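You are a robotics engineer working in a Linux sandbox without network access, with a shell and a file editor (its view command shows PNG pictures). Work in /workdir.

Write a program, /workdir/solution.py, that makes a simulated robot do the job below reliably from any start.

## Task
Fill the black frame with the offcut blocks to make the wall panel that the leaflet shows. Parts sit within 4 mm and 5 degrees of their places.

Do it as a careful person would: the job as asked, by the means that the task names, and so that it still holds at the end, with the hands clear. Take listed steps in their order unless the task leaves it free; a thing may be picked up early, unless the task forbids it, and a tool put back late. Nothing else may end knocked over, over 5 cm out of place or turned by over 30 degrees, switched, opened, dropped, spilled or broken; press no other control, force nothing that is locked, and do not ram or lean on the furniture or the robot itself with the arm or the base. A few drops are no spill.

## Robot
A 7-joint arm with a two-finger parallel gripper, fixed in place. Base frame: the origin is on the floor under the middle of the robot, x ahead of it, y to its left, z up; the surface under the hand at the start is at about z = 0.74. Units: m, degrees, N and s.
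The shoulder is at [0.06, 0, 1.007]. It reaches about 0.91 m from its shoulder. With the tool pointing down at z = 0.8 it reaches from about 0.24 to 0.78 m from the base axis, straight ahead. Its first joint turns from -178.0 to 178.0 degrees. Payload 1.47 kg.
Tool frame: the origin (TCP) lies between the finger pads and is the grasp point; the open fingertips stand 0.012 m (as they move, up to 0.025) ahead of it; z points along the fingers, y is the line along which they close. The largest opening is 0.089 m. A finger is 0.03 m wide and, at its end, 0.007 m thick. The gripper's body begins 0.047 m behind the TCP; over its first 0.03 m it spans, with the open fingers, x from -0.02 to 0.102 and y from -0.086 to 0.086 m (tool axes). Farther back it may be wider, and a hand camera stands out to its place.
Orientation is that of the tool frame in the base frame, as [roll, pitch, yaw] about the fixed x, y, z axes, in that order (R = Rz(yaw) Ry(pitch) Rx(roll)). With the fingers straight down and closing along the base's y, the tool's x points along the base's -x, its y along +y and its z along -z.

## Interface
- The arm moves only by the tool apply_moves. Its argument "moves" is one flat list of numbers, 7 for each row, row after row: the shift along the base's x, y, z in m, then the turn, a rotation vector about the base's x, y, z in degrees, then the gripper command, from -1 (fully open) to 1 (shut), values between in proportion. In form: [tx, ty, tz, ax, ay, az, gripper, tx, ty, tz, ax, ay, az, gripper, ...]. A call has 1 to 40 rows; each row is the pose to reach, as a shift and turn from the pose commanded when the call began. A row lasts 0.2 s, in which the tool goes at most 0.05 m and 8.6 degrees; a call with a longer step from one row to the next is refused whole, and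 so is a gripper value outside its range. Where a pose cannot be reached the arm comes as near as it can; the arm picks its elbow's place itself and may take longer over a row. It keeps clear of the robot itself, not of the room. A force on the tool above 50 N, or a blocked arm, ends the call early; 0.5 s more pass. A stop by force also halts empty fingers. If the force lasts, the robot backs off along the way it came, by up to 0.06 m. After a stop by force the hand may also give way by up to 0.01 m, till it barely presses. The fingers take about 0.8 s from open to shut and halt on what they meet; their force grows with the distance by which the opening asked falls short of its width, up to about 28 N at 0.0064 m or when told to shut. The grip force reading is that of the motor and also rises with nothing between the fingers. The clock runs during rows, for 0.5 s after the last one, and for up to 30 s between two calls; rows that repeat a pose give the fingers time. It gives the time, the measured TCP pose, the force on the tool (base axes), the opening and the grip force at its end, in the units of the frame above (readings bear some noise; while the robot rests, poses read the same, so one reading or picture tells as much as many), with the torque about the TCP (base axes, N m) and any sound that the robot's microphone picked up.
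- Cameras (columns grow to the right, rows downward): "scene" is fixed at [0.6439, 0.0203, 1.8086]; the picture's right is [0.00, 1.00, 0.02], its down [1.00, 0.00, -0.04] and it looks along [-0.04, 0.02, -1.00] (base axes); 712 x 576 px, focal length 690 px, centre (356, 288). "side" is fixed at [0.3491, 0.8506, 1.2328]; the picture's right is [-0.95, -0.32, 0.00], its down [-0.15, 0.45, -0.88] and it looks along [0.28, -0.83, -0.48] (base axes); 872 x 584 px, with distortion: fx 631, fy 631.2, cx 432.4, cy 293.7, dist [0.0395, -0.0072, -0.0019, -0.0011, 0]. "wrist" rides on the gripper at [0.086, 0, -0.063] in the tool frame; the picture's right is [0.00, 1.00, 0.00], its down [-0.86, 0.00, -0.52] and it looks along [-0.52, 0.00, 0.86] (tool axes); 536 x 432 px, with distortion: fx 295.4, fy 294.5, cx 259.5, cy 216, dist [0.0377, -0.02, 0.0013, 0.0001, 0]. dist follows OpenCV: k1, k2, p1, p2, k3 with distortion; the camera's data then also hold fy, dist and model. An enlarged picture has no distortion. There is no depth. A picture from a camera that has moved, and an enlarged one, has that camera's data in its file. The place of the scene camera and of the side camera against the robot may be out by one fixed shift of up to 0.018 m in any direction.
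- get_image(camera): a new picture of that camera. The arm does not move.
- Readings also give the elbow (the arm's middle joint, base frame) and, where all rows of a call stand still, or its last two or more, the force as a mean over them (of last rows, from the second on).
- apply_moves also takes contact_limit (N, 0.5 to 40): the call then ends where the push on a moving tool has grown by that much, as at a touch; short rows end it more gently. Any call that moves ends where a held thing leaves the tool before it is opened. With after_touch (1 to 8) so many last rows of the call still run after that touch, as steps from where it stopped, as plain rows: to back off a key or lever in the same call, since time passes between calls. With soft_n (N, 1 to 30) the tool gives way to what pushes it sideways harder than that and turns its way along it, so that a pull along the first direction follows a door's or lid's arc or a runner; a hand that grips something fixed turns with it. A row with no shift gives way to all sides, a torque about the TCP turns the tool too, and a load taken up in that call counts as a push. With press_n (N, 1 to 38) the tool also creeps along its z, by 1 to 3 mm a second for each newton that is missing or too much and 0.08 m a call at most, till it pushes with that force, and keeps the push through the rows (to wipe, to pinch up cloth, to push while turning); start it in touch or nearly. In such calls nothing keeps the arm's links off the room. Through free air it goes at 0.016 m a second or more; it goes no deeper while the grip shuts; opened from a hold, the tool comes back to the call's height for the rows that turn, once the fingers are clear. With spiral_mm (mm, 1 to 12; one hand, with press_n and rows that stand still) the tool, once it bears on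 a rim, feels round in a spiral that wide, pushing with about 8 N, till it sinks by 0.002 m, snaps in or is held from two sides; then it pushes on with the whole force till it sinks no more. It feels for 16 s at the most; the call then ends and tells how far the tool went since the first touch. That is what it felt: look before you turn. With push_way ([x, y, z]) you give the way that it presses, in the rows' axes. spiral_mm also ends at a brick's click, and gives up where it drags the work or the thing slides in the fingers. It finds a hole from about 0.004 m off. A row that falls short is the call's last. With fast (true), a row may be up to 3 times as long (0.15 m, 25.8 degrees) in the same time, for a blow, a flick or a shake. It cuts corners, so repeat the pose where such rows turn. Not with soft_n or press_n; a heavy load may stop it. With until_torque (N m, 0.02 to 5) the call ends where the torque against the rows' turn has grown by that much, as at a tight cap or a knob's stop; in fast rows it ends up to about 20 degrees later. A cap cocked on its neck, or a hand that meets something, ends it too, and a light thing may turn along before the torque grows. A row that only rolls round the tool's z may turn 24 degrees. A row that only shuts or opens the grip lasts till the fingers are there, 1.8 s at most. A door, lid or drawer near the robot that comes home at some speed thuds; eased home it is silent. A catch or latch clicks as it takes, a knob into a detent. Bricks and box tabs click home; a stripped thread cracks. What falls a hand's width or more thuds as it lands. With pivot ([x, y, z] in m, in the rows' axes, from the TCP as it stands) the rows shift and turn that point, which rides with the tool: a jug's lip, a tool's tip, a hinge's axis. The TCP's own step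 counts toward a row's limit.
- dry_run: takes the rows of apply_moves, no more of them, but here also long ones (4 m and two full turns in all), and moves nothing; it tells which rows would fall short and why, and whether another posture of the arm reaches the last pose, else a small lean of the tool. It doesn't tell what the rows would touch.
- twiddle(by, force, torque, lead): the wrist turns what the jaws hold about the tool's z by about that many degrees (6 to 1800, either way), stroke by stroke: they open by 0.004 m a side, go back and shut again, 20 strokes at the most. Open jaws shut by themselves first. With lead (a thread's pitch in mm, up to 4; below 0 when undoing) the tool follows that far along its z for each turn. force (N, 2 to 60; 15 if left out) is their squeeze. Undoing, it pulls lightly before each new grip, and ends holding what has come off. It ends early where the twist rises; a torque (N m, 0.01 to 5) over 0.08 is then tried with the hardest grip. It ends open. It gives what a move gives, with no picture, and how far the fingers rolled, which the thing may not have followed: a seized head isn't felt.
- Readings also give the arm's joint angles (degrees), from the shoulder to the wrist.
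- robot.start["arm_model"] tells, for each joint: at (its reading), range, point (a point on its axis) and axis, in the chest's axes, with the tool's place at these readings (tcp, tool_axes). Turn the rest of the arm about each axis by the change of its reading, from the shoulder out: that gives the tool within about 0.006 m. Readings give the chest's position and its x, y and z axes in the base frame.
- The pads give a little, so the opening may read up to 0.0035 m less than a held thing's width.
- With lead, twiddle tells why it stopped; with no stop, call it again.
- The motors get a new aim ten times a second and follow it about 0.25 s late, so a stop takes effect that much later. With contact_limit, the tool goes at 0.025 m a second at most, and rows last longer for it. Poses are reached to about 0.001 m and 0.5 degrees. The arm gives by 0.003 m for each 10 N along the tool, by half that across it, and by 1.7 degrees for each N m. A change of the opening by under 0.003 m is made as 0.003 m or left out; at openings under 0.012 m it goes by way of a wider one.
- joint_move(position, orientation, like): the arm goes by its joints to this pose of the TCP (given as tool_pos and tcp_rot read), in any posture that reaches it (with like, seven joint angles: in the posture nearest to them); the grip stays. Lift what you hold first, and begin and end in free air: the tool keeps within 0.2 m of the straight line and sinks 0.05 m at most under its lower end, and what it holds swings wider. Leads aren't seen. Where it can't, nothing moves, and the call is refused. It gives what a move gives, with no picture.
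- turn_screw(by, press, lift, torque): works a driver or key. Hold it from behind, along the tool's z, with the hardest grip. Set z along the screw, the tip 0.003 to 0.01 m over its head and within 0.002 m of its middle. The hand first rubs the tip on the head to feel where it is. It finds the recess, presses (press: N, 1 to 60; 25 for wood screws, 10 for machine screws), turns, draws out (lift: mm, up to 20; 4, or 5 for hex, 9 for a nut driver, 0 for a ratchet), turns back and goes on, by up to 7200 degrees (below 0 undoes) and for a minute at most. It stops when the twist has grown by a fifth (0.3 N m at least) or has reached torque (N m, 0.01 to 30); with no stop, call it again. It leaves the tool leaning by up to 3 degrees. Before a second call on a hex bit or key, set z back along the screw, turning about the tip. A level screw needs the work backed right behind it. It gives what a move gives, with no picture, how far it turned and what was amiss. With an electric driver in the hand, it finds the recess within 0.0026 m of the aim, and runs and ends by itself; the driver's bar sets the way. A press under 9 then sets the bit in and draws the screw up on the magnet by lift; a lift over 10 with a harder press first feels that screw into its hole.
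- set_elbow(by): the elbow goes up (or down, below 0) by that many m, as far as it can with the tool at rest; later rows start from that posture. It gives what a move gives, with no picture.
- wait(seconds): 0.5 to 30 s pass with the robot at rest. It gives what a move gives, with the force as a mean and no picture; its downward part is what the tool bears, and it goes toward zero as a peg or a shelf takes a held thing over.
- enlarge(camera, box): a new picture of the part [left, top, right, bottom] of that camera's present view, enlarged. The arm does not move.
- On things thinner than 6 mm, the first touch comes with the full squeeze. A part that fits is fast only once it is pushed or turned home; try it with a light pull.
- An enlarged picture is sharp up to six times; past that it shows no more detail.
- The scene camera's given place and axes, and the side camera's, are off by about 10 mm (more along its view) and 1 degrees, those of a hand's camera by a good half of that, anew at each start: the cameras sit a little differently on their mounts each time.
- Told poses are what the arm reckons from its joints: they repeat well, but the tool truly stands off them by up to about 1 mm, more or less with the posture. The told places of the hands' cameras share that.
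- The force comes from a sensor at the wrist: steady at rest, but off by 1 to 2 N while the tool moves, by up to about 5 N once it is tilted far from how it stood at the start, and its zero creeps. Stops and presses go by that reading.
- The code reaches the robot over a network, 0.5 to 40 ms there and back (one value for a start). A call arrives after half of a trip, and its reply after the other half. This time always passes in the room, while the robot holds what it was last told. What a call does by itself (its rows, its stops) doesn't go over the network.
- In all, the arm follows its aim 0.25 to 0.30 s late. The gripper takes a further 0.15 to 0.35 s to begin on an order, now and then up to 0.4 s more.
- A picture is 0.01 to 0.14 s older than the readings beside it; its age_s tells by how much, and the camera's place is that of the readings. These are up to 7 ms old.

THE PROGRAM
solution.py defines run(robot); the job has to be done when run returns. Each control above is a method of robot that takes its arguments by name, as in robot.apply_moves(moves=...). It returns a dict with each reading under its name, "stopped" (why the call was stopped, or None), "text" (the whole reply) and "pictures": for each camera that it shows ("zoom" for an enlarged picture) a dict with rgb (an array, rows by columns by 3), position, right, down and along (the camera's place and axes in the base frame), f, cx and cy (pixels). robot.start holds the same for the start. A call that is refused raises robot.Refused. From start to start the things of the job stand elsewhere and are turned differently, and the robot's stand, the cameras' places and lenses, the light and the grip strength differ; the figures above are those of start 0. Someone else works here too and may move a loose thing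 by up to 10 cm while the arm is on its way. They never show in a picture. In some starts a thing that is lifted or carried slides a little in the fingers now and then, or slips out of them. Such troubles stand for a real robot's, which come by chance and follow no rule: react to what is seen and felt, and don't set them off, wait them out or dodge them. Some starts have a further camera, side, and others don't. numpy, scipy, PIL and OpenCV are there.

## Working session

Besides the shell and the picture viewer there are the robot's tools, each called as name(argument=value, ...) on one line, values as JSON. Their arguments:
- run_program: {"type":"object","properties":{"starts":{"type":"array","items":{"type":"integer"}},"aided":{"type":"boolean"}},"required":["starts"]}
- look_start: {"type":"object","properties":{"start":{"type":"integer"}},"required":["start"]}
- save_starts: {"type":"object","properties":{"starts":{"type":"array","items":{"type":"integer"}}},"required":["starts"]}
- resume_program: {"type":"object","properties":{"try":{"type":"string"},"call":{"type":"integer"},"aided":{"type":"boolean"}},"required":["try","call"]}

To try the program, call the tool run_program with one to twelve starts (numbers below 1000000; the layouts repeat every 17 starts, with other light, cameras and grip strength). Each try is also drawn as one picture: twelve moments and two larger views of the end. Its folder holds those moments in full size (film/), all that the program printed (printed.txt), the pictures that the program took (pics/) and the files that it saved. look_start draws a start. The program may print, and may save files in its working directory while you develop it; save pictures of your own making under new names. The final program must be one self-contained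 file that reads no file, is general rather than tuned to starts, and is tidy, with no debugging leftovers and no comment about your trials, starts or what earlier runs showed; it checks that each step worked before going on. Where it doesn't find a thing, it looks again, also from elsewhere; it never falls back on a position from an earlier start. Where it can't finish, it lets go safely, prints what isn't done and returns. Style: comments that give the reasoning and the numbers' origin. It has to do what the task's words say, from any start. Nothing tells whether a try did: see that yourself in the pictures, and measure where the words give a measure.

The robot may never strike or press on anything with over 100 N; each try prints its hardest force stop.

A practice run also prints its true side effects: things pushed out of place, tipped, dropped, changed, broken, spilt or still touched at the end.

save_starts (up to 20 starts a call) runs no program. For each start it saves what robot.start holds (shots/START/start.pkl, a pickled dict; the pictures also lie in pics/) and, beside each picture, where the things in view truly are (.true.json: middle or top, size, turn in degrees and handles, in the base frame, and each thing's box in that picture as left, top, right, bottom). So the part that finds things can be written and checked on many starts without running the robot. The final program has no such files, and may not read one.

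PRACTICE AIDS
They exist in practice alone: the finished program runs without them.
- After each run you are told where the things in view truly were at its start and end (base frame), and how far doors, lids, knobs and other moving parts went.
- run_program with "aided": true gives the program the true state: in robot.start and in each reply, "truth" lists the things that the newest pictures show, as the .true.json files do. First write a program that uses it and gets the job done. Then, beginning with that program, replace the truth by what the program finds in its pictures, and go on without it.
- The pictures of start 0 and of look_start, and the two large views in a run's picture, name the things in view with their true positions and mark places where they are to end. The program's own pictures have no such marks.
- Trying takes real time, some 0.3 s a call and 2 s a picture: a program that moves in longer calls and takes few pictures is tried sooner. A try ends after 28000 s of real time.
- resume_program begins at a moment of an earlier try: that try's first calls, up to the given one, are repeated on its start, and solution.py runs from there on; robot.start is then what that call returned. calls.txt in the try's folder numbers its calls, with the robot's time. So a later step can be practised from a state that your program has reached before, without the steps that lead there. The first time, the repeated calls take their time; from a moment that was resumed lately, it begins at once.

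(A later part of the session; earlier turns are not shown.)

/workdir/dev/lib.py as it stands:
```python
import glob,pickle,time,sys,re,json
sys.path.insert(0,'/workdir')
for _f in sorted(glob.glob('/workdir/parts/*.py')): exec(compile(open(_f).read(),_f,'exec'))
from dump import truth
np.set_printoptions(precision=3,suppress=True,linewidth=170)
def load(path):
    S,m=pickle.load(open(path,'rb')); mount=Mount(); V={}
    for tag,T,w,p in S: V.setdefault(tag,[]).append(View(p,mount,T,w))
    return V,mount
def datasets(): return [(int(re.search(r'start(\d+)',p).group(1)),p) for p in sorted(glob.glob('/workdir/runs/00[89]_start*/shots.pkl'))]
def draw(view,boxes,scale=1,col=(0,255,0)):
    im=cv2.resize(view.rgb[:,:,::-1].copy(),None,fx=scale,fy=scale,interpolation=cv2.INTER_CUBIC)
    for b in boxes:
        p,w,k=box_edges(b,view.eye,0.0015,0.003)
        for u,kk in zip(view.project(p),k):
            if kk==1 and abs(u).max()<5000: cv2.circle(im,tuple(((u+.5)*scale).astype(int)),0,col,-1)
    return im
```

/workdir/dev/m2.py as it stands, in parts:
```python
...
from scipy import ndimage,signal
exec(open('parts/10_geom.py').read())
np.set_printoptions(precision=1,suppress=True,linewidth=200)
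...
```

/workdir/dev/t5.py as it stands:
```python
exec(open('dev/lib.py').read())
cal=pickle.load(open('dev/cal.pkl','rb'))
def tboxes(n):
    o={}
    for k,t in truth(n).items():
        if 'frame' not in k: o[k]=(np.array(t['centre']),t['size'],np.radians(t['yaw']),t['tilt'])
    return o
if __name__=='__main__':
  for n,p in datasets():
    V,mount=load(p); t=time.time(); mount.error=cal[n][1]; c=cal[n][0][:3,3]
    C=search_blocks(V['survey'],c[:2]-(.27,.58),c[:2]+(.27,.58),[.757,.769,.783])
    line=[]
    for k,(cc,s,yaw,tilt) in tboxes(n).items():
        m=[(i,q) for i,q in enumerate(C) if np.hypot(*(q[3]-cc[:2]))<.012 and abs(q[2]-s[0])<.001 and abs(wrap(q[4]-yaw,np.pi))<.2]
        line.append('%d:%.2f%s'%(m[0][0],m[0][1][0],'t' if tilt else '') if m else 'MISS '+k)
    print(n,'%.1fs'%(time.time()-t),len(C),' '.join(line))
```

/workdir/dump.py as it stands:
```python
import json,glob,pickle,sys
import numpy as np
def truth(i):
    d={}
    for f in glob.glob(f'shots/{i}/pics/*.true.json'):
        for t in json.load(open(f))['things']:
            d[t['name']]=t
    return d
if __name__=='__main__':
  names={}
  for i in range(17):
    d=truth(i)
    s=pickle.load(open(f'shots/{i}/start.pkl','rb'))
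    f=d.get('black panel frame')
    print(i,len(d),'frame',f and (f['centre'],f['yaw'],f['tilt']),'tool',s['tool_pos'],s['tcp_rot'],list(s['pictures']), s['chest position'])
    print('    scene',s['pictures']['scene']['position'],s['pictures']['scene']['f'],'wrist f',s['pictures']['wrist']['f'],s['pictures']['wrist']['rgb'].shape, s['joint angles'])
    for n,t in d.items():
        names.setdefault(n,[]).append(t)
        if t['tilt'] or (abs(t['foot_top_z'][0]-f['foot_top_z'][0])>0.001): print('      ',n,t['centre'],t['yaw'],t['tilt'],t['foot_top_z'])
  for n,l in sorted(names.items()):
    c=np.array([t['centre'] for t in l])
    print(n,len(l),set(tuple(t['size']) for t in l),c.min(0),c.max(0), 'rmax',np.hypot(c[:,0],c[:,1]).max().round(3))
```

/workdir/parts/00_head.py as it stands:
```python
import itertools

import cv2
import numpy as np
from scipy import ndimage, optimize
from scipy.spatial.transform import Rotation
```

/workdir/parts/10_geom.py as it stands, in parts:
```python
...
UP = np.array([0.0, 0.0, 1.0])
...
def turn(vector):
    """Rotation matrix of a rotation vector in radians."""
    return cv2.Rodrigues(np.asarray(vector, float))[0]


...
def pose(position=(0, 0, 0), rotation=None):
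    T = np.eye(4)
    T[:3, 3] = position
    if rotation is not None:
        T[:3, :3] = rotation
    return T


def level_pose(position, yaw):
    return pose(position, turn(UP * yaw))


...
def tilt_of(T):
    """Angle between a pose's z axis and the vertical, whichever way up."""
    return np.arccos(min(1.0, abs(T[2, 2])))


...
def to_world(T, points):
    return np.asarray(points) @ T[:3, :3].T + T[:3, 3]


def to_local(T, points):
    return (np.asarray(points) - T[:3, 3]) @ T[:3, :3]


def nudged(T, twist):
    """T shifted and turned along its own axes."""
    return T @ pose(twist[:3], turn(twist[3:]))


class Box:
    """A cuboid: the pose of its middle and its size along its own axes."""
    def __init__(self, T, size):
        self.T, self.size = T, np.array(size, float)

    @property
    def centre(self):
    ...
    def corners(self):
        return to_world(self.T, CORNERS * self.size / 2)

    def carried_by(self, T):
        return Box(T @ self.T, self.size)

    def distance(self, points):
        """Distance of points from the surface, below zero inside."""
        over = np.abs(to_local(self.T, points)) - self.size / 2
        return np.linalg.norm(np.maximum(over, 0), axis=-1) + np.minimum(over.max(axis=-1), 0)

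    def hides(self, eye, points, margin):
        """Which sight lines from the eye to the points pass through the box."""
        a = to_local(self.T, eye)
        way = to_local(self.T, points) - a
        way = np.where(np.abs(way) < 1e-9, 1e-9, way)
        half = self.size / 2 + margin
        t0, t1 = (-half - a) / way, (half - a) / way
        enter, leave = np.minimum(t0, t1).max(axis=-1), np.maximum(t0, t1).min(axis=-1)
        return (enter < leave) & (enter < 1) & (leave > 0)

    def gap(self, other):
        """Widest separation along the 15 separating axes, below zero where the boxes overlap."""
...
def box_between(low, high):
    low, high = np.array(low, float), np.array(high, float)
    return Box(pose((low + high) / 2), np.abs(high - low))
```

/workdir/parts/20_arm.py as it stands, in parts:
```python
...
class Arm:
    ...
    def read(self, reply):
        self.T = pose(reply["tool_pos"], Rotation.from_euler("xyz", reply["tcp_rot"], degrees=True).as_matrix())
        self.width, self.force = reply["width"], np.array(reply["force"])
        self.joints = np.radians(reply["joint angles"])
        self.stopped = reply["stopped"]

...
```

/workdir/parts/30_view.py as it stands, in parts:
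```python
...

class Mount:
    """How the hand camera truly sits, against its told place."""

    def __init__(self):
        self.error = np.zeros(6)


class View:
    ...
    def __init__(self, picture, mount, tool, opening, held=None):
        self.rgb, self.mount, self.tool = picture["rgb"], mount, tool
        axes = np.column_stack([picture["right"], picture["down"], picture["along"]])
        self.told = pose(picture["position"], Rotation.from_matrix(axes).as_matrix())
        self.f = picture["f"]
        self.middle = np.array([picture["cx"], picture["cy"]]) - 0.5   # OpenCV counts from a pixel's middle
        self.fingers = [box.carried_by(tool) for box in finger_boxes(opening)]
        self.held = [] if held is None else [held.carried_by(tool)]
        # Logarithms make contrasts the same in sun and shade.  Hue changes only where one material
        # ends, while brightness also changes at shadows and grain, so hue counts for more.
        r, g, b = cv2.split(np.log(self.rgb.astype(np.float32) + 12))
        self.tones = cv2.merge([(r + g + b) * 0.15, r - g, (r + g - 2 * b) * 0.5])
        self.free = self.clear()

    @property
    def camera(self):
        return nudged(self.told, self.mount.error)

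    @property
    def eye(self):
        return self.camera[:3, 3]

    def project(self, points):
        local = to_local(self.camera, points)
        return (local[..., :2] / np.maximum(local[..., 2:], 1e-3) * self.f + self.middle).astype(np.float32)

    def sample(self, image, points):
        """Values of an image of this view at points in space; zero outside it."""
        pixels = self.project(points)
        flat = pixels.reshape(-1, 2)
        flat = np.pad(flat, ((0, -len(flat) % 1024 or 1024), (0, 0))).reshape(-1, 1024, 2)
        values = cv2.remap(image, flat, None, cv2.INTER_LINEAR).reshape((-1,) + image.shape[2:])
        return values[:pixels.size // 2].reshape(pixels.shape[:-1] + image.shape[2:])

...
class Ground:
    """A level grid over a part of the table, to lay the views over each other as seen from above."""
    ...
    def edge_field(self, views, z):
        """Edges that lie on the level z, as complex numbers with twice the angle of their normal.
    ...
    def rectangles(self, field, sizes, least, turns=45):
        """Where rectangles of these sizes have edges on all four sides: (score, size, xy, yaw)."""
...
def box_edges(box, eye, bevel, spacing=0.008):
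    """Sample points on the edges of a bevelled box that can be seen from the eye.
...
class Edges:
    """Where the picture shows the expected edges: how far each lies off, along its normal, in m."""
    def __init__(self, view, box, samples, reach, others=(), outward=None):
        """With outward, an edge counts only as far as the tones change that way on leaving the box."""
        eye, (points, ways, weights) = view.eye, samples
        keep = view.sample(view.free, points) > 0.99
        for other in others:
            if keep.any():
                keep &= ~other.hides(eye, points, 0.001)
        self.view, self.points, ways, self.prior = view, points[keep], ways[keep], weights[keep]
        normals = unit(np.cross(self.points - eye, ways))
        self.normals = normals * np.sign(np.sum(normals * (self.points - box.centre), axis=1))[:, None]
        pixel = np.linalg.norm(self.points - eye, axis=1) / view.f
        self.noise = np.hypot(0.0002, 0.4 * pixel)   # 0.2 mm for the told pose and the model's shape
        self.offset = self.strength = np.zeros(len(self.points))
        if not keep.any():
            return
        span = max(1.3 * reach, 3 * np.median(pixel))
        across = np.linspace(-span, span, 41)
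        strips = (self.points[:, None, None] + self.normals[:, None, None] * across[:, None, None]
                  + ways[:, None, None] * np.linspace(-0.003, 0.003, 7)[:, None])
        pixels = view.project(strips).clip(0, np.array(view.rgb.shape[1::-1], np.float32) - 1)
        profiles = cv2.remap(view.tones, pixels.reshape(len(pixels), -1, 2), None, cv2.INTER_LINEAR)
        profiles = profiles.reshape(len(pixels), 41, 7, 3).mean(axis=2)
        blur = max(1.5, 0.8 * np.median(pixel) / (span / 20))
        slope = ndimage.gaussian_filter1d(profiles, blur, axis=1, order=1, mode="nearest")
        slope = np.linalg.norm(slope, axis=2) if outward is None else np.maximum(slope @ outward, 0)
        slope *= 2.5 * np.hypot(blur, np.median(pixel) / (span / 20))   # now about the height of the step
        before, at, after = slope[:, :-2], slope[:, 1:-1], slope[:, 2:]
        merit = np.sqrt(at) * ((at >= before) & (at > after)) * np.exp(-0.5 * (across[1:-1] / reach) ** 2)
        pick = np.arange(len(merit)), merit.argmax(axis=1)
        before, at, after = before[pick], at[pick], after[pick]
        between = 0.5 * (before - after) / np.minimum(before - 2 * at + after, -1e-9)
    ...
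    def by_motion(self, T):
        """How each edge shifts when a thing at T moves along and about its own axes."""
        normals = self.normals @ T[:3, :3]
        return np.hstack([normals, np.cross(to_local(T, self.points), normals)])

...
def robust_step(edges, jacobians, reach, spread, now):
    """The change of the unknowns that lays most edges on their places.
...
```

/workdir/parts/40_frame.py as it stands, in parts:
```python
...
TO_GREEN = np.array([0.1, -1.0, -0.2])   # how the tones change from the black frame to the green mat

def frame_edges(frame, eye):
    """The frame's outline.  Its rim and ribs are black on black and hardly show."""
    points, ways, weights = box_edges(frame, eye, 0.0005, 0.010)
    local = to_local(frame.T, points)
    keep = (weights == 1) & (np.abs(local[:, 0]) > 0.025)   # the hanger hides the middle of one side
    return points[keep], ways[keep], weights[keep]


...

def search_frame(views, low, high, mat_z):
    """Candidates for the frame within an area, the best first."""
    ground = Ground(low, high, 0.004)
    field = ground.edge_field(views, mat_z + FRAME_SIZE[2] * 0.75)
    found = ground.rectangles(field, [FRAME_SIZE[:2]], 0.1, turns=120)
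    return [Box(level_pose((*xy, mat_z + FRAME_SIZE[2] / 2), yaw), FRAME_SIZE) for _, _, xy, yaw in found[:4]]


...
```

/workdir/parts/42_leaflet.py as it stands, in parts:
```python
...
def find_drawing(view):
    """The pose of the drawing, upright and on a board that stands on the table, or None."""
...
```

View /workdir/pics/sheet.png

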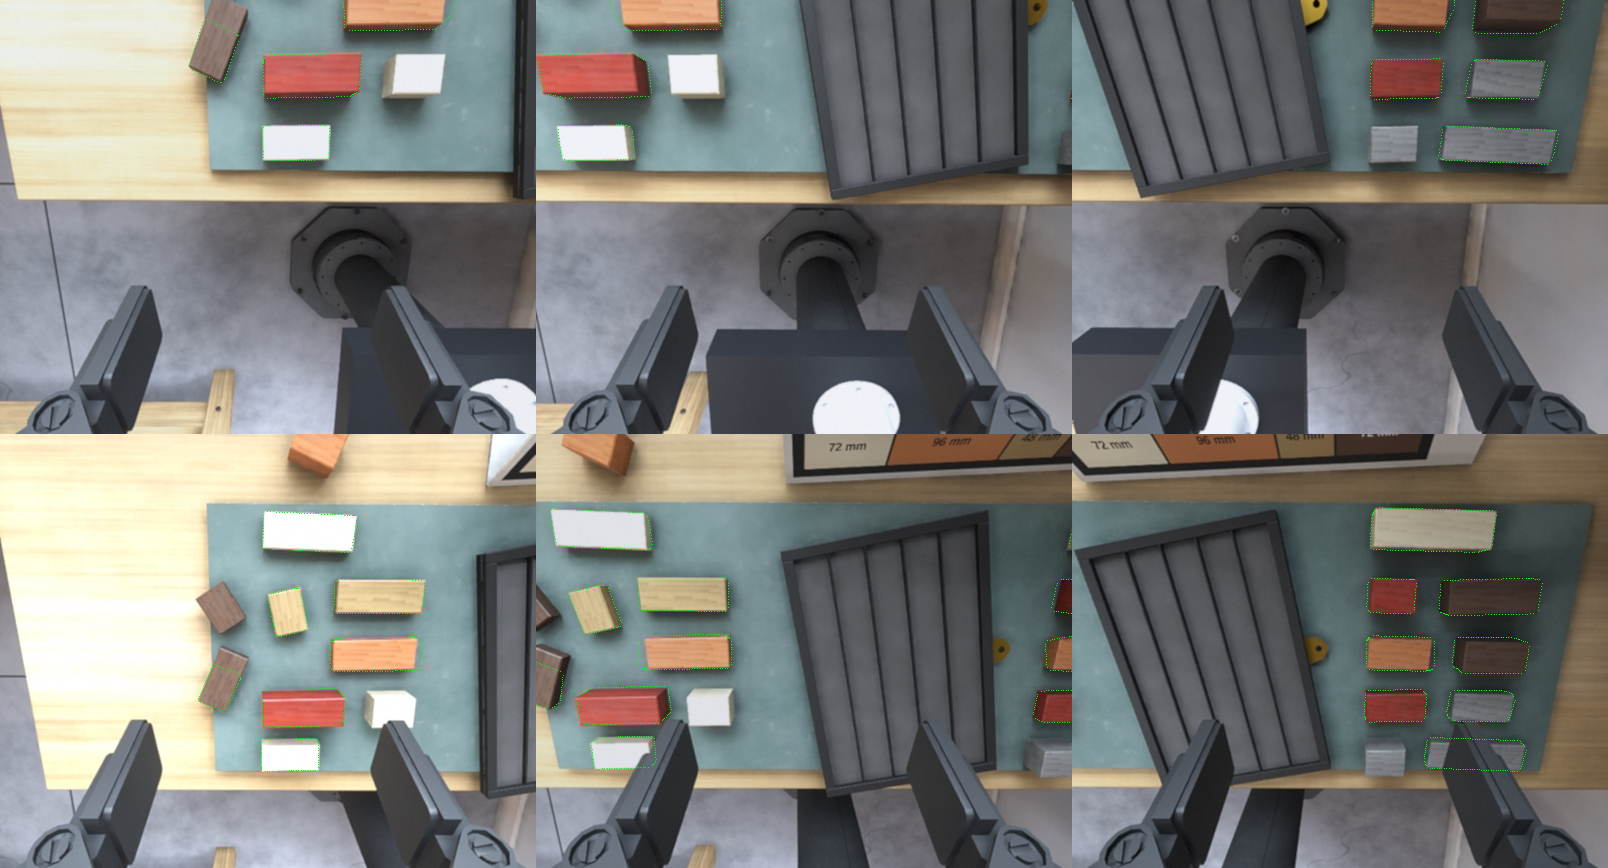

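```bash
cd /workdir; python3 - <<'E'
s=open('parts/10_geom.py').read()
s=s.replace('''    def carried_by(self, T):
        return Box(T @ self.T, self.size)
''','''    def carried_by(self, T):
        return type(self)(T @ self.T, self.size)
''')
open('parts/10_geom.py','w').write(s)
s=open('parts/30_view.py').read()
s+='''

def fit(views, things, spreads, reaches, others=(), calibrate=False):
    """Lay things on their edges in the views, looking less far for the edges round by round.

    Each thing has seven unknowns: three shifts, three turns and one measure of its size; its
    spread tells how far each may be off.  With calibrate, the camera's mount is found along with
    them.  Gives the things, and how sure each of their unknowns is.
    """
    mount, count = views[0].mount, len(things)
    spread = np.concatenate([*spreads, MOUNT_SPREAD if calibrate else [FIXED] * 6])
    total = np.r_[np.zeros(7 * count), mount.error * calibrate]
    for reach in reaches:
        edges, jacobians = [], []
        for k, thing in enumerate(things):
            for e in thing.edges(views, reach, [*others, *things[:k], *things[k + 1:]]):
                J = np.zeros((len(e.points), len(total)))
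                J[:, 7 * k:7 * k + 7] = np.c_[e.by_motion(thing.T), thing.by_size(e)]
                J[:, -6:] = -e.by_motion(e.view.camera)
                edges.append(e)
                jacobians.append(J)
        step, doubt = robust_step(edges, jacobians, reach, spread, total)
        total += step
        things = [thing.changed(step[7 * k:7 * k + 7]) for k, thing in enumerate(things)]
        mount.error = mount.error + step[-6:] * calibrate
    return things, doubt[:-6].reshape(count, 7)
'''
s=s.replace('''class Mount:
''','''FIXED = 1e-6   # the spread of an unknown that is not to change
MOUNT_SPREAD = (0.008, 0.008, 0.012, 0.01, 0.01, 0.01)   # m and rad, as the robot's description says


class Mount:
''')
s=s.replace('''        for other in others:
            if keep.any():
                keep &= ~other.hides(eye, points, 0.001)
''','''        for other in others:
            if keep.any() and other.may_hide(eye, box):
                keep &= ~other.hides(eye, points, 0.001)
''')
open('parts/30_view.py','w').write(s)
s=open('parts/10_geom.py').read()
s=s.replace('''    def hides(self, eye, points, margin):''','''    def may_hide(self, eye, other):
        """A quick test by the spheres round the two boxes."""
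        a, b = self.centre - eye, other.centre - eye
        return math.dist(a * min(1.0, a @ b / (a @ a)), b * min(1.0, a @ b / (b @ b))) < self.radius + other.radius

    def hides(self, eye, points, margin):''')
s=s.replace('''        self.T, self.size = T, np.array(size, float)
''','''        self.T, self.size = T, np.array(size, float)
        self.radius = math.hypot(*size) / 2
''')
open('parts/10_geom.py','w').write(s)
s=open('parts/00_head.py').read().replace("import itertools\n","import itertools\nimport math\n")
open('parts/00_head.py','w').write(s)

s=open('parts/40_frame.py').read()
a=s.index('def frame_edges'); b=s.index('def search_frame')
s=s[:a]+'''class Frame(Box):
    """The black frame, without its hanger.  Its size is its outline as the pictures show it."""

    LYING = (0.02, 0.02, FIXED, FIXED, FIXED, 0.1, FIXED)
    SHADED = LYING[:6] + (0.001,)   # the shade at its foot may make it look a little larger

    def edges(self, views, reach, others):
        """The outline only: rim and ribs are black on black, and hardly show."""
        found = []
        for view in views:
            points, ways, weights = box_edges(self, view.eye, 0.0005, 0.010)
            keep = (weights == 1) & (np.abs(to_local(self.T, points)[:, 0]) > 0.025)   # clear of the hanger
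            samples = points[keep], ways[keep], weights[keep]
            found.append(Edges(view, self, samples, reach, [*others, *view.held], TO_GREEN))
        return found

    def by_size(self, edges):
        return np.abs(edges.normals @ self.T[:3, :2]).sum(axis=1)

    def changed(self, step):
        return Frame(nudged(self.T, step[:6]), self.size + np.array([2, 2, 0]) * step[6])


'''+s[b:]
s=s.replace("[Box(level_pose((*xy, mat_z","[Frame(level_pose((*xy, mat_z")
open('parts/40_frame.py','w').write(s)
E
cat > parts/45_blocks.py <<'E'


# ------------------------------------------------------------------ the blocks

COARSE = (0.005, 0.004, 0.003, 0.002, 0.0015, 0.001)   # how far the rounds of a fit look for edges


class Block(Box):
    """A wooden block: x along its length, z up through its thickness."""

    FLAT = (0.01, 0.01, FIXED, FIXED, FIXED, 0.15, 0.001)     # it lies on a known level
    LOOSE = (0.01, 0.01, 0.006, 0.2, 0.2, 0.15, 0.0007)

    @property
    def thin(self):
        return self.size[2] < (THIN + THICK) / 2

    @property
    def flat(self):
        return tilt_of(self.T) < 0.002

    def edges(self, views, reach, others):
        return [Edges(view, self, box_edges(self, view.eye, BEVEL), reach, [*others, *view.held])
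                for view in showing(views, self) or views[:1]]

    def by_size(self, edges):
        return edges.normals @ self.T[:3, 2] * (to_local(self.T, edges.points)[:, 2] > 0)

    def changed(self, step):
        """Its underside stays put when its thickness changes."""
        nominal = THIN if self.thin else THICK
        growth = np.clip(self.size[2] + step[6], nominal - 0.001, nominal + 0.001) - self.size[2]
        return Block(nudged(self.T, step[:6] + (0, 0, growth / 2, 0, 0, 0)), self.size + UP * growth)

    def rating(self, views, others):
        """How well the views bear the block out, from 0 to 1; its worst side counts for much."""
        edges = self.edges(views, 0.0015, others)
        local = np.vstack([to_local(self.T, e.points) for e in edges]) / self.size * 2
        prior, hits = (np.concatenate(x) for x in zip(*((e.prior, e.hits(0.0005)) for e in edges)))
        sides = [sign * local[:, axis] > 0.9 for axis in (0, 1) for sign in (-1, 1)]
        shares = [(prior[side] @ hits[side] + 0.3) / (prior[side].sum() + 0.6) for side in sides]
        return (0.6 * np.mean(shares) + 0.4 * min(shares)) * min(1.0, prior.sum() / 10)

    def refit(self, views, others, reaches=COARSE):
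        """The block laid on the views, and its rating."""
        (block,), _ = fit(views, [self], [self.FLAT if self.flat else self.LOOSE], reaches, others)
        return block, block.rating(views, others)


def lying(xy, yaw, level, length, thickness):
    return Block(level_pose((*xy, level + thickness / 2), yaw), (length, WIDTH, thickness))


def showing(views, box):
    """The views that have the middle of a box in sight."""
    return [view for view in views if view.sees(box.centre)]


def near(box, others, within=0.0):
    return [other for other in others if math.dist(other.centre, box.centre) < other.radius + box.radius + within]


def top_of(box):
    return box.corners()[:, 2].max()


def top_faces(views, low, high, tops, least):
    """Spots that look like a block's top face, the best first: (score, xy, yaw, height, length)."""
    ground = Ground(low, high, 0.002)
    sizes = [(length - BEVEL, WIDTH - BEVEL) for length in LENGTHS]
    spots = [(score, xy, yaw, top, size[0] + BEVEL) for top in tops
             for score, size, xy, yaw in ground.rectangles(ground.edge_field(views, top), sizes, least)]
    return sorted(spots, key=lambda spot: -spot[0])


class Scene:
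    """The things that blocks lie on or beside."""

    def __init__(self, mat, frame, board):
        self.table = box_between((0.1, -1, TABLE - 0.1), (1.2, 1, TABLE))
        self.mat, self.frame, self.board = mat, frame, board

    @property
    def floor(self):
        """The frame without its rim and ribs."""
        return Box(nudged(self.frame.T, (0, 0, -DEPTH / 2, 0, 0, 0)), FRAME_SIZE - UP * DEPTH)

    def clearance(self, block, others):
        """How far a block is from what could bear it; below zero where it would be sunk into something."""
        least = min(block.gap(thing) for thing in [self.table, self.mat, self.floor, self.board] + others)
        return least if least < 0 else max(0, min(least, block.gap(self.frame)))

    def guesses(self, xy, yaw, top, length, others):
        """Ways for a block to lie with the middle of its top face near a spot: flat, or leaning."""
        bearers = [self.table, self.mat, self.floor, self.frame] + others
        for thickness in (THIN, THICK):
            for thing in bearers:
                level = top_of(thing)
                if abs(level + thickness - top) < 0.008 and thing.distance((*xy, level)) < 0.004:
                    block = lying(xy, yaw, level, length, thickness)
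                    if self.clearance(block, others) > -0.003:
                        yield block
            flat = lying(xy, yaw, top - thickness, length, thickness)
            for way in np.arange(8) * np.pi / 4:
                # It leans down toward this way, by about the height of the mat's edge over half its span.
                down = np.array([np.cos(way), np.sin(way), 0])
                span = np.abs(down @ flat.T[:3, :3]) @ flat.size
                lean = turn(np.cross(UP, down) * min(0.42, 0.022 / span))
                block = Block(nudged(pose((*xy, top), lean @ flat.T[:3, :3]), (0, 0, -thickness / 2, 0, 0, 0)), flat.size)
                if abs(self.clearance(block, others)) < 0.007 and self.propped(block, bearers, 0.007):
                    yield block

    @staticmethod
    def propped(block, bearers, slack):
        """Whether something bears the raised half of a leaning block."""
        under = to_world(block.T, np.array(list(itertools.product(*[np.linspace(-0.5, 0.5, 7)] * 2, [-0.5]))) * block.size)
        raised = under[under[:, 2] > max(under[:, 2].mean() - 0.002, under[:, 2].min() + 0.004)]
        return any(top_of(thing) > under[:, 2].min() + 0.003 and np.any(thing.distance(raised) < slack) for thing in bearers)

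    def search(self, views, spots, known, least=0.55, log=None):
        """The blocks at these spots, but for the known ones, with their ratings."""
        sure, unsure = [], []
        for score, xy, yaw, top, length in spots:
            core = lying(xy, yaw, top - 0.008, length, 0.004)
            others = near(core, known + [block for block, _ in sure], 0.04)
            if len(showing(views, core)) < 2 or any(core.gap(t) < -0.003 for t in others + [self.board, self.floor]):
                continue
            best = None, 0.0
            for guess in sorted(self.guesses(xy, yaw, top, length, others), key=lambda guess: not guess.flat):
                if best[1] > 0.7 and not guess.flat:
                    break
                block, rating = guess.refit(views, others)
                if not block.flat:   # a leaning block has more freedom to fit, and must do better
                    rating = rating - 0.04 if self.propped(block, [self.mat, self.frame] + others, 0.004) else 0
                if rating > best[1] and abs(self.clearance(block, others)) < 0.004:
                    best = block, rating
            if log is not None: log.append((score, best[1], best[0]))
            if best[1] > least:
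                (sure if best[1] > 0.7 else unsure).append(best)
        for block, rating in sorted(unsure, key=lambda item: -item[1]):
            if all(block.gap(other) > -0.003 for other, _ in sure):
                sure.append((block, rating))
        return sure
E
python3 - <<'E'
s=open('/workdir/parts/30_view.py').read()
s=s.replace('''    def sample(self, image, points):''','''    def sees(self, point):
        column, row = self.project(point)
        return 0 <= row < self.free.shape[0] and 0 <= column < self.free.shape[1] and self.free[int(row), int(column)] > 0

    def sample(self, image, points):''')
s=s.replace('''    @property
    def camera(self):
        return nudged(self.told, self.mount.error)
''','''    @property
    def camera(self):
        return self.told @ self.mount.T
''')
s=s.replace('''        self.error = np.zeros(6)
''','''        self.error, self.T = np.zeros(6), np.eye(4)

    def correct(self, step):
        self.error = self.error + step
        self.T = nudged(np.eye(4), self.error)
''')
s=s.replace("        mount.error = mount.error + step[-6:] * calibrate\n","        mount.correct(step[-6:] * calibrate)\n")
open('/workdir/parts/30_view.py','w').write(s)
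E
cat > dev/t6.py <<'E'
exec(open('dev/t5.py').read().split("if __name__")[0])
def scene_of(n,V):
    mat=Box(cal[n][2],cal[n][3]); T=None
    for v in V['leaflet'][::-1]:
        T=find_drawing(v) if T is None else T
    if T is None: T=pose(mat.centre+(.272,.03,.117),np.array([[0,.5,-.866],[-1,0,0],[0,.866,.5]]))
    return Scene(mat,Frame(cal[n][0],FRAME_SIZE),BOARD.carried_by(T))
if __name__=='__main__':
  out={}
  for n,p in datasets():
    V,mount=load(p); views=V['frame']+V['survey']+V['over']; mount.correct(cal[n][1]); S=scene_of(n,V); c=S.mat.centre; log=[]; t=time.time()
    lo,hi=c[:2]-(.27,.55),c[:2]+(.29,.55)
    spots=top_faces(V['survey'],lo,hi,[.769,.783],.7)
    B=[]
    for score,xy,yaw,top,length in spots:
        b=lying(xy,yaw,.752,length,top-.752)
        if S.mat.distance(b.centre-UP*(b.size[2]/2))<1e-3 and all(b.gap(o)>0 for o in B+[S.frame]): B.append(b)
    e0=mount.error.copy()
    th,d=fit(views,[S.frame]+B,[Frame.SHADED]+[Block.FLAT]*len(B),COARSE+(.001,),calibrate=True); S.frame=th[0]
    tr=truth(n)['black panel frame']
    print(n,'%.1fs'%(time.time()-t),len(B),'mount',(mount.error*1000).round(1),'was',(e0*1000).round(1),'size',(S.frame.size[0]*1000).round(1),((to_world(S.frame.T,[0,.0125,0])-tr['centre'])*1000).round(1)[:2]); t=time.time()
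    spots=top_faces(V['survey'],lo,hi,[.757,.770,.783],.18)
    B=[b for b,r in S.search(V['survey'],spots,[],log=log)]
    line=[]; tb=tboxes(n); er=[]
    for sc,r,b in log:
        if b is None: continue
        m=[k for k,(cc,s,yaw,tilt) in tb.items() if np.linalg.norm(b.centre-cc)<.004 and abs(b.size[0]-s[0])<.001 and abs(b.size[2]-s[2])<.005 and abs(np.degrees(tilt_of(b.T))-tilt)<5]
        if b in B and ((m and (r<.65 or tb[m[0]][3])) or (not m)): line.append('%.2f/%.2f%s'%(sc,r,('t' if tb[m[0]][3] else '') if m else '?'))
        if b in B:
            for k in m: er.append(np.r_[(b.centre-tb[k][0])[:2],b.size[2]-tb[k][1][2]]); tb[k]=(np.zeros(3),)+tb[k][1:]
    print('    %.1fs'%(time.time()-t),len(B),len(log),' '.join(line),[k for k in tb if tb[k][0].any()],'err',(np.mean(er,0)*1000).round(1),(np.std(er,0)*1000).round(1))
    out[n]=([(b.T,b.size) for b in B],mount.error)
  pickle.dump(out,open('dev/blocks.pkl','wb'))
E
python3 dev/t6.py
```

```text
0 4.0s 17 mount [ -3.3   3.5 -10.    3.5 -10.5   2.6] was [ -3.1   4.2 -10.8   4.8 -11.5   1.6] size 312.5 [-1.6  0.5]
    22.0s 18 240 0.88/0.64 0.84/0.77? 0.83/0.69? 0.83/0.78? 0.52/0.61? ['short thick cherry block'] err [-0.9  1.   0.2] [0.3 0.7 0.5]
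10 4.1s 15 mount [-3.1 -4.6 -7.6  4.7  6.9  3.6] was [-3.1 -3.2 -9.3  8.1  6.6  4.3] size 312.0 [-0.3  0.6]
    29.3s 19 276 0.86/0.73? 0.85/0.65? 0.82/0.60 0.80/0.69? 0.75/0.63? 0.42/0.66t 0.31/0.57t [] err [0.4 1.  0.2] [0.3 0.3 0.6]
11 4.1s 16 mount [-3.7 -6.5 -6.7  3.6 -1.2 -4.8] was [-2.8 -7.9 -8.9 -0.3 -2.5 -5.7] size 311.4 [-0.9  0.2]
    20.6s 19 258 0.86/0.83? 0.82/0.83? 0.79/0.79? 0.50/0.70? [] err [ 0.1 -0.4  0.1] [0.3 0.4 0.6]
13 3.3s 14 mount [ 2.8 -4.1  8.4 -3.2  0.4 -4.9] was [ 3.  -2.4  8.   0.3 -0.6 -5.5] size 313.0 [0.9 0.3]
    30.3s 16 323 0.88/0.74? 0.87/0.64? 0.84/0.60 0.81/0.59 0.78/0.57 0.72/0.57 0.60/0.80? ['medium thin cherry block', 'short thick grey block'] err [1.3 0.5 0.6] [0.3 0.2 0.7]
3 3.8s 16 mount [-1.8  9.2  7.  -5.7 10.8 -2.5] was [-1.6 10.3  6.3 -3.3  9.8 -2.4] size 312.7 [-0.5  2.1]
    24.4s 18 254 0.88/0.62 0.86/0.74? 0.84/0.77? 0.84/0.79? 0.82/0.67? 0.72/0.59 0.21/0.65t ['short thin walnut block'] err [-0.2  1.8  0.4] [0.3 0.2 0.6]
4 4.5s 16 mount [-2.1  0.   2.8 10.2 -0.3  2.3] was [-2.3  1.2  1.8 12.8 -0.4  2.7] size 312.7 [-0.  -0.1]
    30.5s 18 343 0.89/0.55 0.87/0.74? 0.86/0.79? 0.85/0.64 0.81/0.74? 0.75/0.71? 0.21/0.62t ['short thick cherry block'] err [0.3 0.1 0.3] [0.3 0.2 0.6]
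6 3.8s 15 mount [ -3.5  -2.1 -14.9   6.3   2.3  -5. ] was [ -4.1  -3.1 -18.7   3.8   2.8  -6.1] size 310.4 [-0.2 -0.4]
    31.7s 15 300 0.84/0.63 0.84/0.60? 0.83/0.66? 0.81/0.61? 0.77/0.61 0.72/0.62 0.65/0.80? ['short thin walnut block', 'medium thin grey block', 'longest thick maple block', 'short thick cherry block'] err [-1.4 -0.2  0.5] [0.2 0.2 0.7]
7 3.9s 16 mount [ 1.6  1.3  0.6 -5.3  0.3  8.5] was [ 1.5  3.2 -0.5 -0.5  0.4  8.6] size 312.3 [1.3 0.8]
    25.8s 18 266 0.85/0.68? 0.83/0.60 0.82/0.76? 0.81/0.77? 0.75/0.55 0.72/0.56 [] err [1.9 0.9 0.3] [0.3 0.2 0.6]
9 3.4s 15 mount [ 2.7  0.8  6.3  6.5 -4.7 -1.3] was [ 2.6  1.6  5.5  8.4 -4.6 -1.5] size 313.1 [-1.4 -0.2]
    34.6s 14 354 0.84/0.75? 0.83/0.55? 0.80/0.71? 0.77/0.56 0.77/0.58 0.77/0.62 0.65/0.60 ['medium thin red block', 'longest thick maple block', 'medium thin cherry block', 'long thin maple block'] err [-1.3  0.3  0.4] [0.3 0.5 0.8]
```

```bash
cd /workdir; cat > dev/t7.py <<'E'
exec(open('dev/t6.py').read().split("if __name__=='__main__':\n  out")[0])
def crop(v,b,others=(),reach=.0015,half=50,scale=4):
    c=v.project(b.centre); M=np.float32([[scale,0,(half-c[0])*scale],[0,scale,(half-c[1])*scale]])
    im=cv2.warpAffine(v.rgb[:,:,::-1],M,(2*half*scale,)*2,flags=cv2.INTER_CUBIC)
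    im=(255*(im/255.)**.7).astype(np.uint8)
    e=b.edges([v],reach,others)[0]
    for p,q,k,h in zip(v.project(e.points),v.project(e.points+e.normals*e.offset[:,None]),e.prior,e.hits(.0005)):
        if k==1:
            cv2.circle(im,tuple(((p-c+half)*scale).astype(int)),1,(0,255,0) if h>.6 else (0,0,255),-1)
            cv2.line(im,tuple(((p-c+half)*scale).astype(int)),tuple(((q-c+half)*scale).astype(int)),(255,0,255))
    cv2.putText(im,'%.2f'%b.rating([v],others),(5,20),0,.7,(0,255,255),2)
    return im
if __name__=='__main__':
  ims=[]
  for n,names in ((9,['medium thin red block','longest thick maple block','long thin maple block']),(6,['short thin walnut block','medium thin grey block']),(13,['medium thin cherry block'])):
    V,mount=load(dict(datasets())[n]); mount.correct(pickle.load(open('dev/blocks.pkl','rb'))[n][1])
    for k in names:
        cc,s,yaw,tilt=tboxes(n)[k]; b=Block(level_pose(cc,yaw),s); b,r=b.refit(V['survey'],[])
        print(n,k,(b.centre-cc)*1000,r)
        ims+=[crop(v,b,half=66,scale=3) for v in showing(V['survey'],b)[:2]]
  cv2.imwrite('pics/sheet.png',np.vstack([np.hstack(ims[k:k+4]) for k in (0,4,8)]))
E
python3 dev/t7.py
```

```text
9 medium thin red block [-1.202  1.322  0.   ] 0.5339328659845481
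9 longest thick maple block [-1.662  0.679  0.   ] 0.5395414411537631
9 long thin maple block [-1.39  -0.555  0.092] 0.642526182717881
6 short thin walnut block [-1.696 -0.274 -0.025] 0.7262840716965505
6 medium thin grey block [-1.271  0.686  0.148] 0.5401211231297212
13 medium thin cherry block [1.893 0.373 0.   ] 0.46490364571532794Traceback (most recent call last):
  File "/workdir/dev/t7.py", line 21, in <module>
    cv2.imwrite('pics/sheet.png',np.vstack([np.hstack(ims[k:k+4]) for k in (0,4,8)]))
                                 ~~~~~~~~~^^^^^^^^^^^^^^^^^^^^^^^^^^^^^^^^^^^^^^^^^^
    return _nx.concatenate(arrs, 0, dtype=dtype, casting=casting)
           ~~~~~~~~~~~~~~~^^^^^^^^^^^^^^^^^^^^^^^^^^^^^^^^^^^^^^^
ValueError: all the input array dimensions except for the concatenation axis must match exactly, but along dimension 1, the array at index 0 has size 1584 and the array at index 2 has size 1188
```

View /workdir/pics/sheet.png

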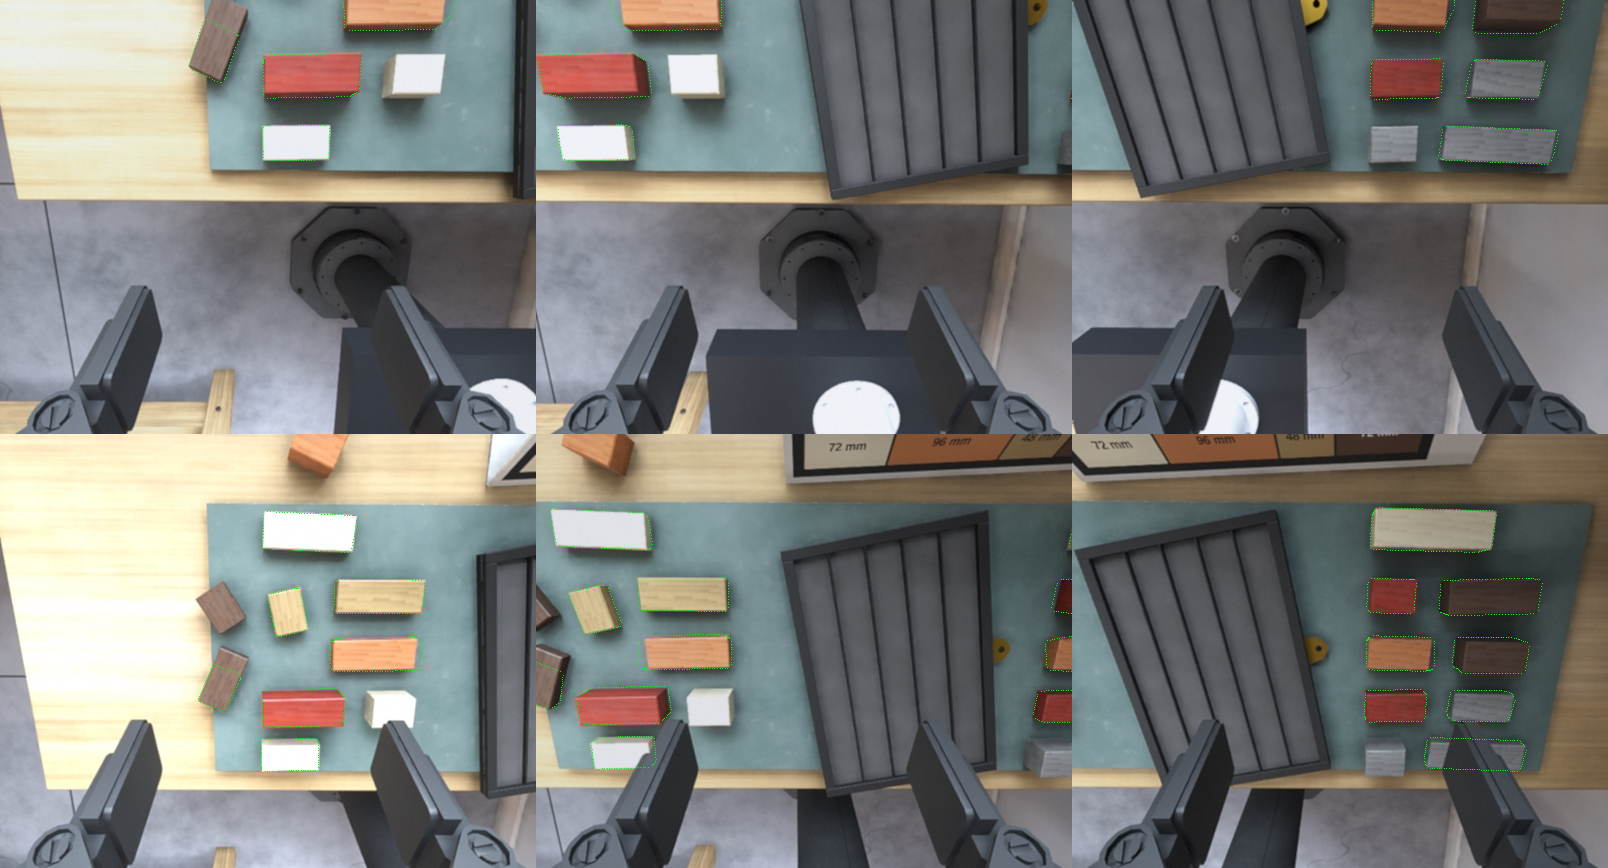

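```bash
cd /workdir; cat >> dev/lib.py <<'E'
def tile(ims,cols,name='pics/sheet.png'):
    ims=list(ims)
    while len(ims)%cols: ims.append(ims[0]*0)
    cv2.imwrite(name,np.vstack([np.hstack(ims[k:k+cols]) for k in range(0,len(ims),cols)]))
E
sed -i "s/  cv2.imwrite('pics\/sheet.png',np.vstack.*/  tile(ims,4)/" dev/t7.py; python3 dev/t7.py >/dev/null
```

```text
(no output)
```

View /workdir/pics/sheet.png

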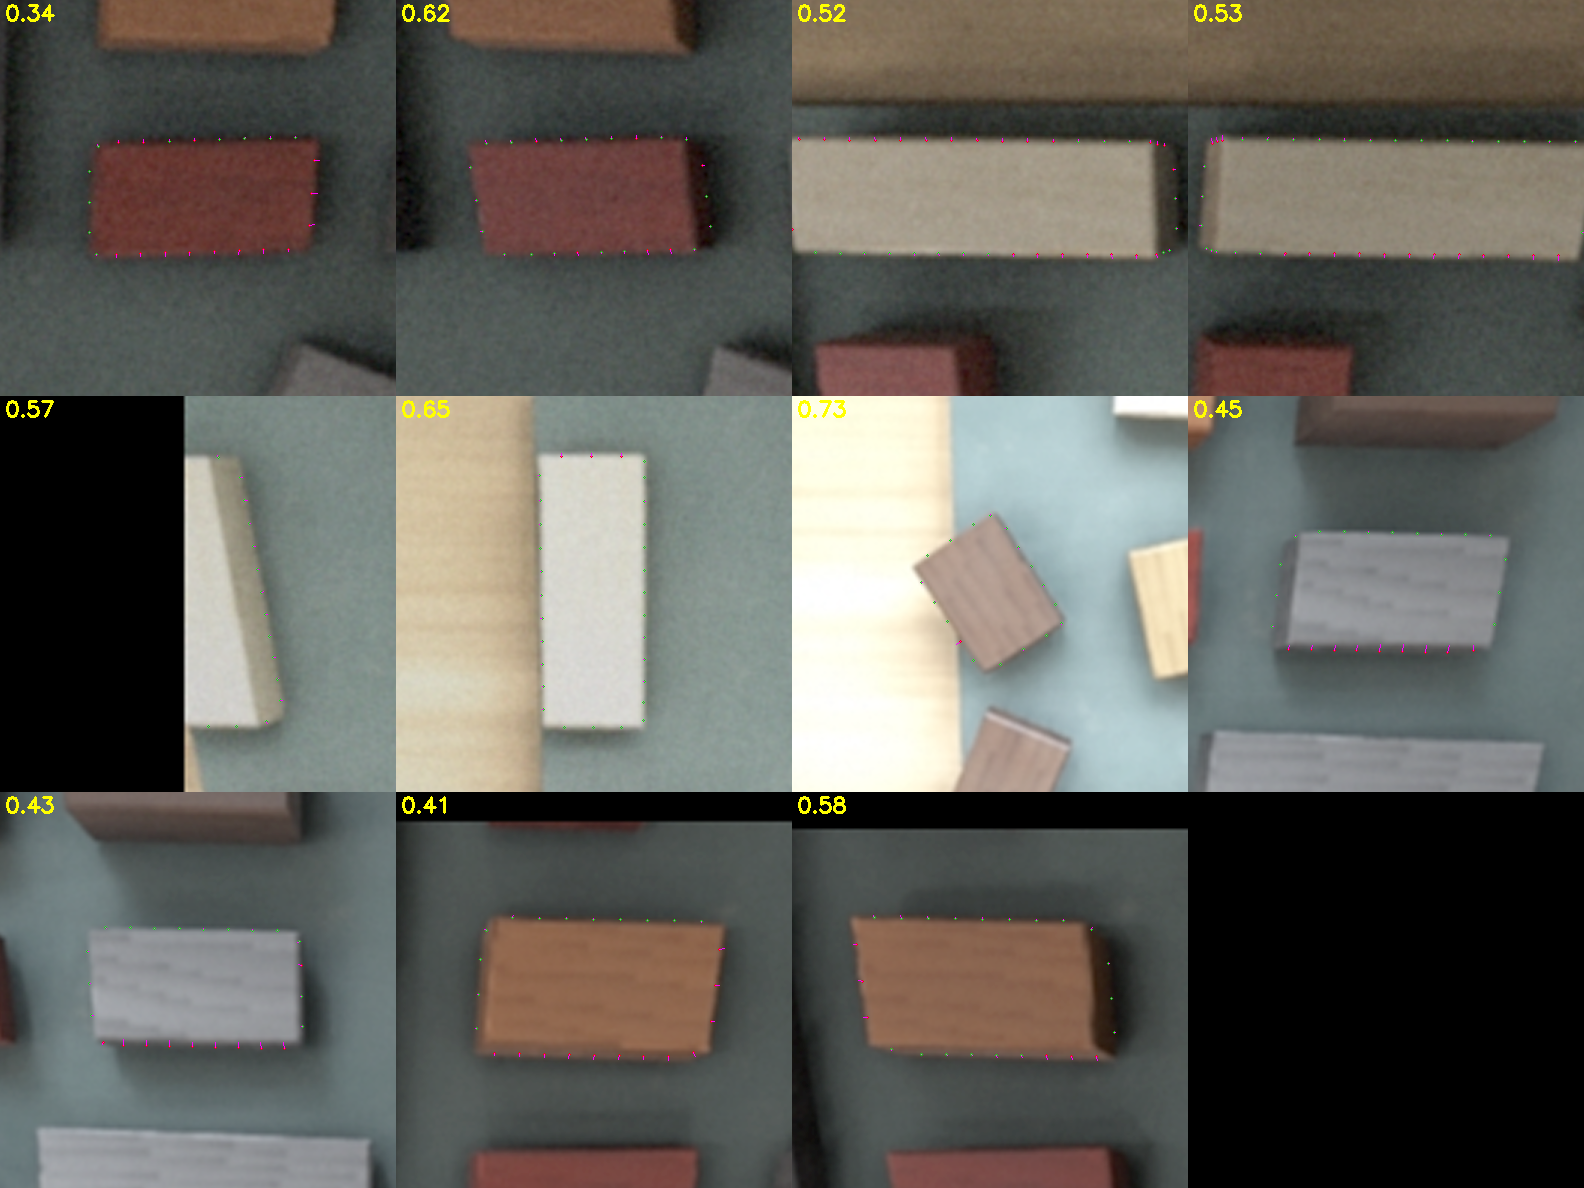

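```bash
cd /workdir; python3 - <<'E'
s=open('/workdir/parts/30_view.py').read()
s=s.replace('''        # Logarithms make contrasts the same in sun and shade.  Hue changes only where one material
        # ends, while brightness also changes at shadows and grain, so hue counts for more.
        r, g, b = cv2.split(np.log(self.rgb.astype(np.float32) + 12))
        self.tones = cv2.merge([(r + g + b) * 0.15, r - g, (r + g - 2 * b) * 0.5])
''','''        self.light = self.rgb.astype(np.float32) + 12   # the offset keeps the grain of dark parts small
        self.tones = np.log(self.light) @ TONES
''')
s=s.replace('''FIXED = 1e-6 ''','''# Tones are brightness, red against green and yellow against blue, of the logarithms of the colours:
# so contrasts are the same in sun and shade.  Hue changes only where one material ends, while
# brightness also changes at shadows and grain, so hue counts for more.
TONES = np.array([[0.15, 0.15, 0.15], [1, -1, 0], [0.5, 0.5, -1]], np.float32).T
FIXED = 1e-6 ''')
s=s.replace('''cv2.remap(view.tones, pixels''','''cv2.remap(view.light, pixels''')
s=s.replace('''        blur = max(1.5,''','''        # Divided, not logged: a logarithm would draw a blurred edge toward its darker side.
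        profiles = profiles / profiles.mean(axis=1, keepdims=True) @ TONES
        blur = max(1.5,''')
open('/workdir/parts/30_view.py','w').write(s)
s=open('/workdir/parts/45_blocks.py').read()
s=s.replace("e.hits(0.0005)","e.hits(0.0008)")
open('/workdir/parts/45_blocks.py','w').write(s)
E
python3 dev/t6.py
```

```text
0 3.9s 17 mount [ -3.4   3.6 -10.    3.6 -10.5   2.6] was [ -3.1   4.2 -10.8   4.8 -11.5   1.6] size 313.1 [-1.4  0.8]
    19.8s 18 235 0.84/0.70? 0.84/0.77? 0.83/0.77? 0.76/0.65 0.51/0.65? ['short thick cherry block'] err [-0.9  1.   0. ] [0.4 0.7 0.5]
10 3.4s 15 mount [-3.  -4.3 -7.9  5.2  6.6  3.7] was [-3.1 -3.2 -9.3  8.1  6.6  4.3] size 313.0 [-0.2  0.7]
    14.2s 19 209 0.87/0.74? 0.85/0.76? 0.80/0.71? 0.76/0.80? 0.43/0.72t 0.31/0.70t [] err [0.4 1.  0.2] [0.3 0.3 0.6]
11 3.7s 16 mount [-3.7 -6.4 -6.9  4.  -1.2 -4.6] was [-2.8 -7.9 -8.9 -0.3 -2.5 -5.7] size 312.4 [-0.7  0.2]
    19.6s 19 245 0.87/0.83? 0.83/0.71? 0.79/0.84? 0.50/0.74? [] err [ 0.2 -0.5  0.1] [0.3 0.4 0.6]
13 3.4s 14 mount [ 2.7 -4.1  8.3 -3.3  0.6 -5. ] was [ 3.  -2.4  8.   0.3 -0.6 -5.5] size 313.3 [0.9 0.5]
    23.9s 19 265 0.88/0.69? 0.86/0.77? 0.82/0.59 0.70/0.72? 0.60/0.83? 0.27/0.66t [] err [1.3 0.4 0.3] [0.2 0.2 0.6]
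3 3.7s 16 mount [-1.7  9.2  6.9 -5.8 10.7 -2.7] was [-1.6 10.3  6.3 -3.3  9.8 -2.4] size 313.1 [-0.5  2.2]
    15.9s 18 216 0.86/0.82? 0.84/0.83? 0.84/0.79? 0.82/0.73? 0.21/0.75t ['short thin walnut block'] err [-0.2  1.9  0.2] [0.2 0.2 0.5]
4 3.9s 16 mount [-2.   0.3  2.7 10.9 -0.6  2.3] was [-2.3  1.2  1.8 12.8 -0.4  2.7] size 313.3 [-0.   0.1]
    20.3s 19 260 0.88/0.79? 0.87/0.85? 0.82/0.60 0.81/0.77? 0.75/0.82? 0.24/0.71t [] err [0.3 0.1 0.2] [0.3 0.2 0.6]
6 3.7s 15 mount [ -3.5  -2.2 -15.2   6.    2.5  -4.6] was [ -4.1  -3.1 -18.7   3.8   2.8  -6.1] size 311.6 [-0.1 -0.3]
    18.7s 17 255 0.84/0.81? 0.83/0.82? 0.82/0.83? 0.81/0.57 0.74/0.57 0.65/0.85? ['short thin walnut block', 'short thick cherry block'] err [-1.3 -0.1  0.4] [0.3 0.3 0.6]
7 3.4s 16 mount [ 1.6  1.6  0.6 -4.7  0.2  8.4] was [ 1.5  3.2 -0.5 -0.5  0.4  8.6] size 313.1 [1.5 0.9]
    19.3s 19 236 0.85/0.79? 0.83/0.76? 0.81/0.79? 0.51/0.60? [] err [2.  0.9 0.2] [0.2 0.2 0.5]
9 3.1s 15 mount [ 2.7  0.5  6.2  5.7 -4.4 -1.1] was [ 2.6  1.6  5.5  8.4 -4.6 -1.5] size 313.3 [-1.4  0. ]
    21.8s 18 269 0.85/0.82? 0.83/0.74? 0.81/0.80? 0.81/0.81? 0.78/0.63 0.66/0.64 ['long thin maple block'] err [-1.2  0.3  0.1] [0.3 0.5 0.6]
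```

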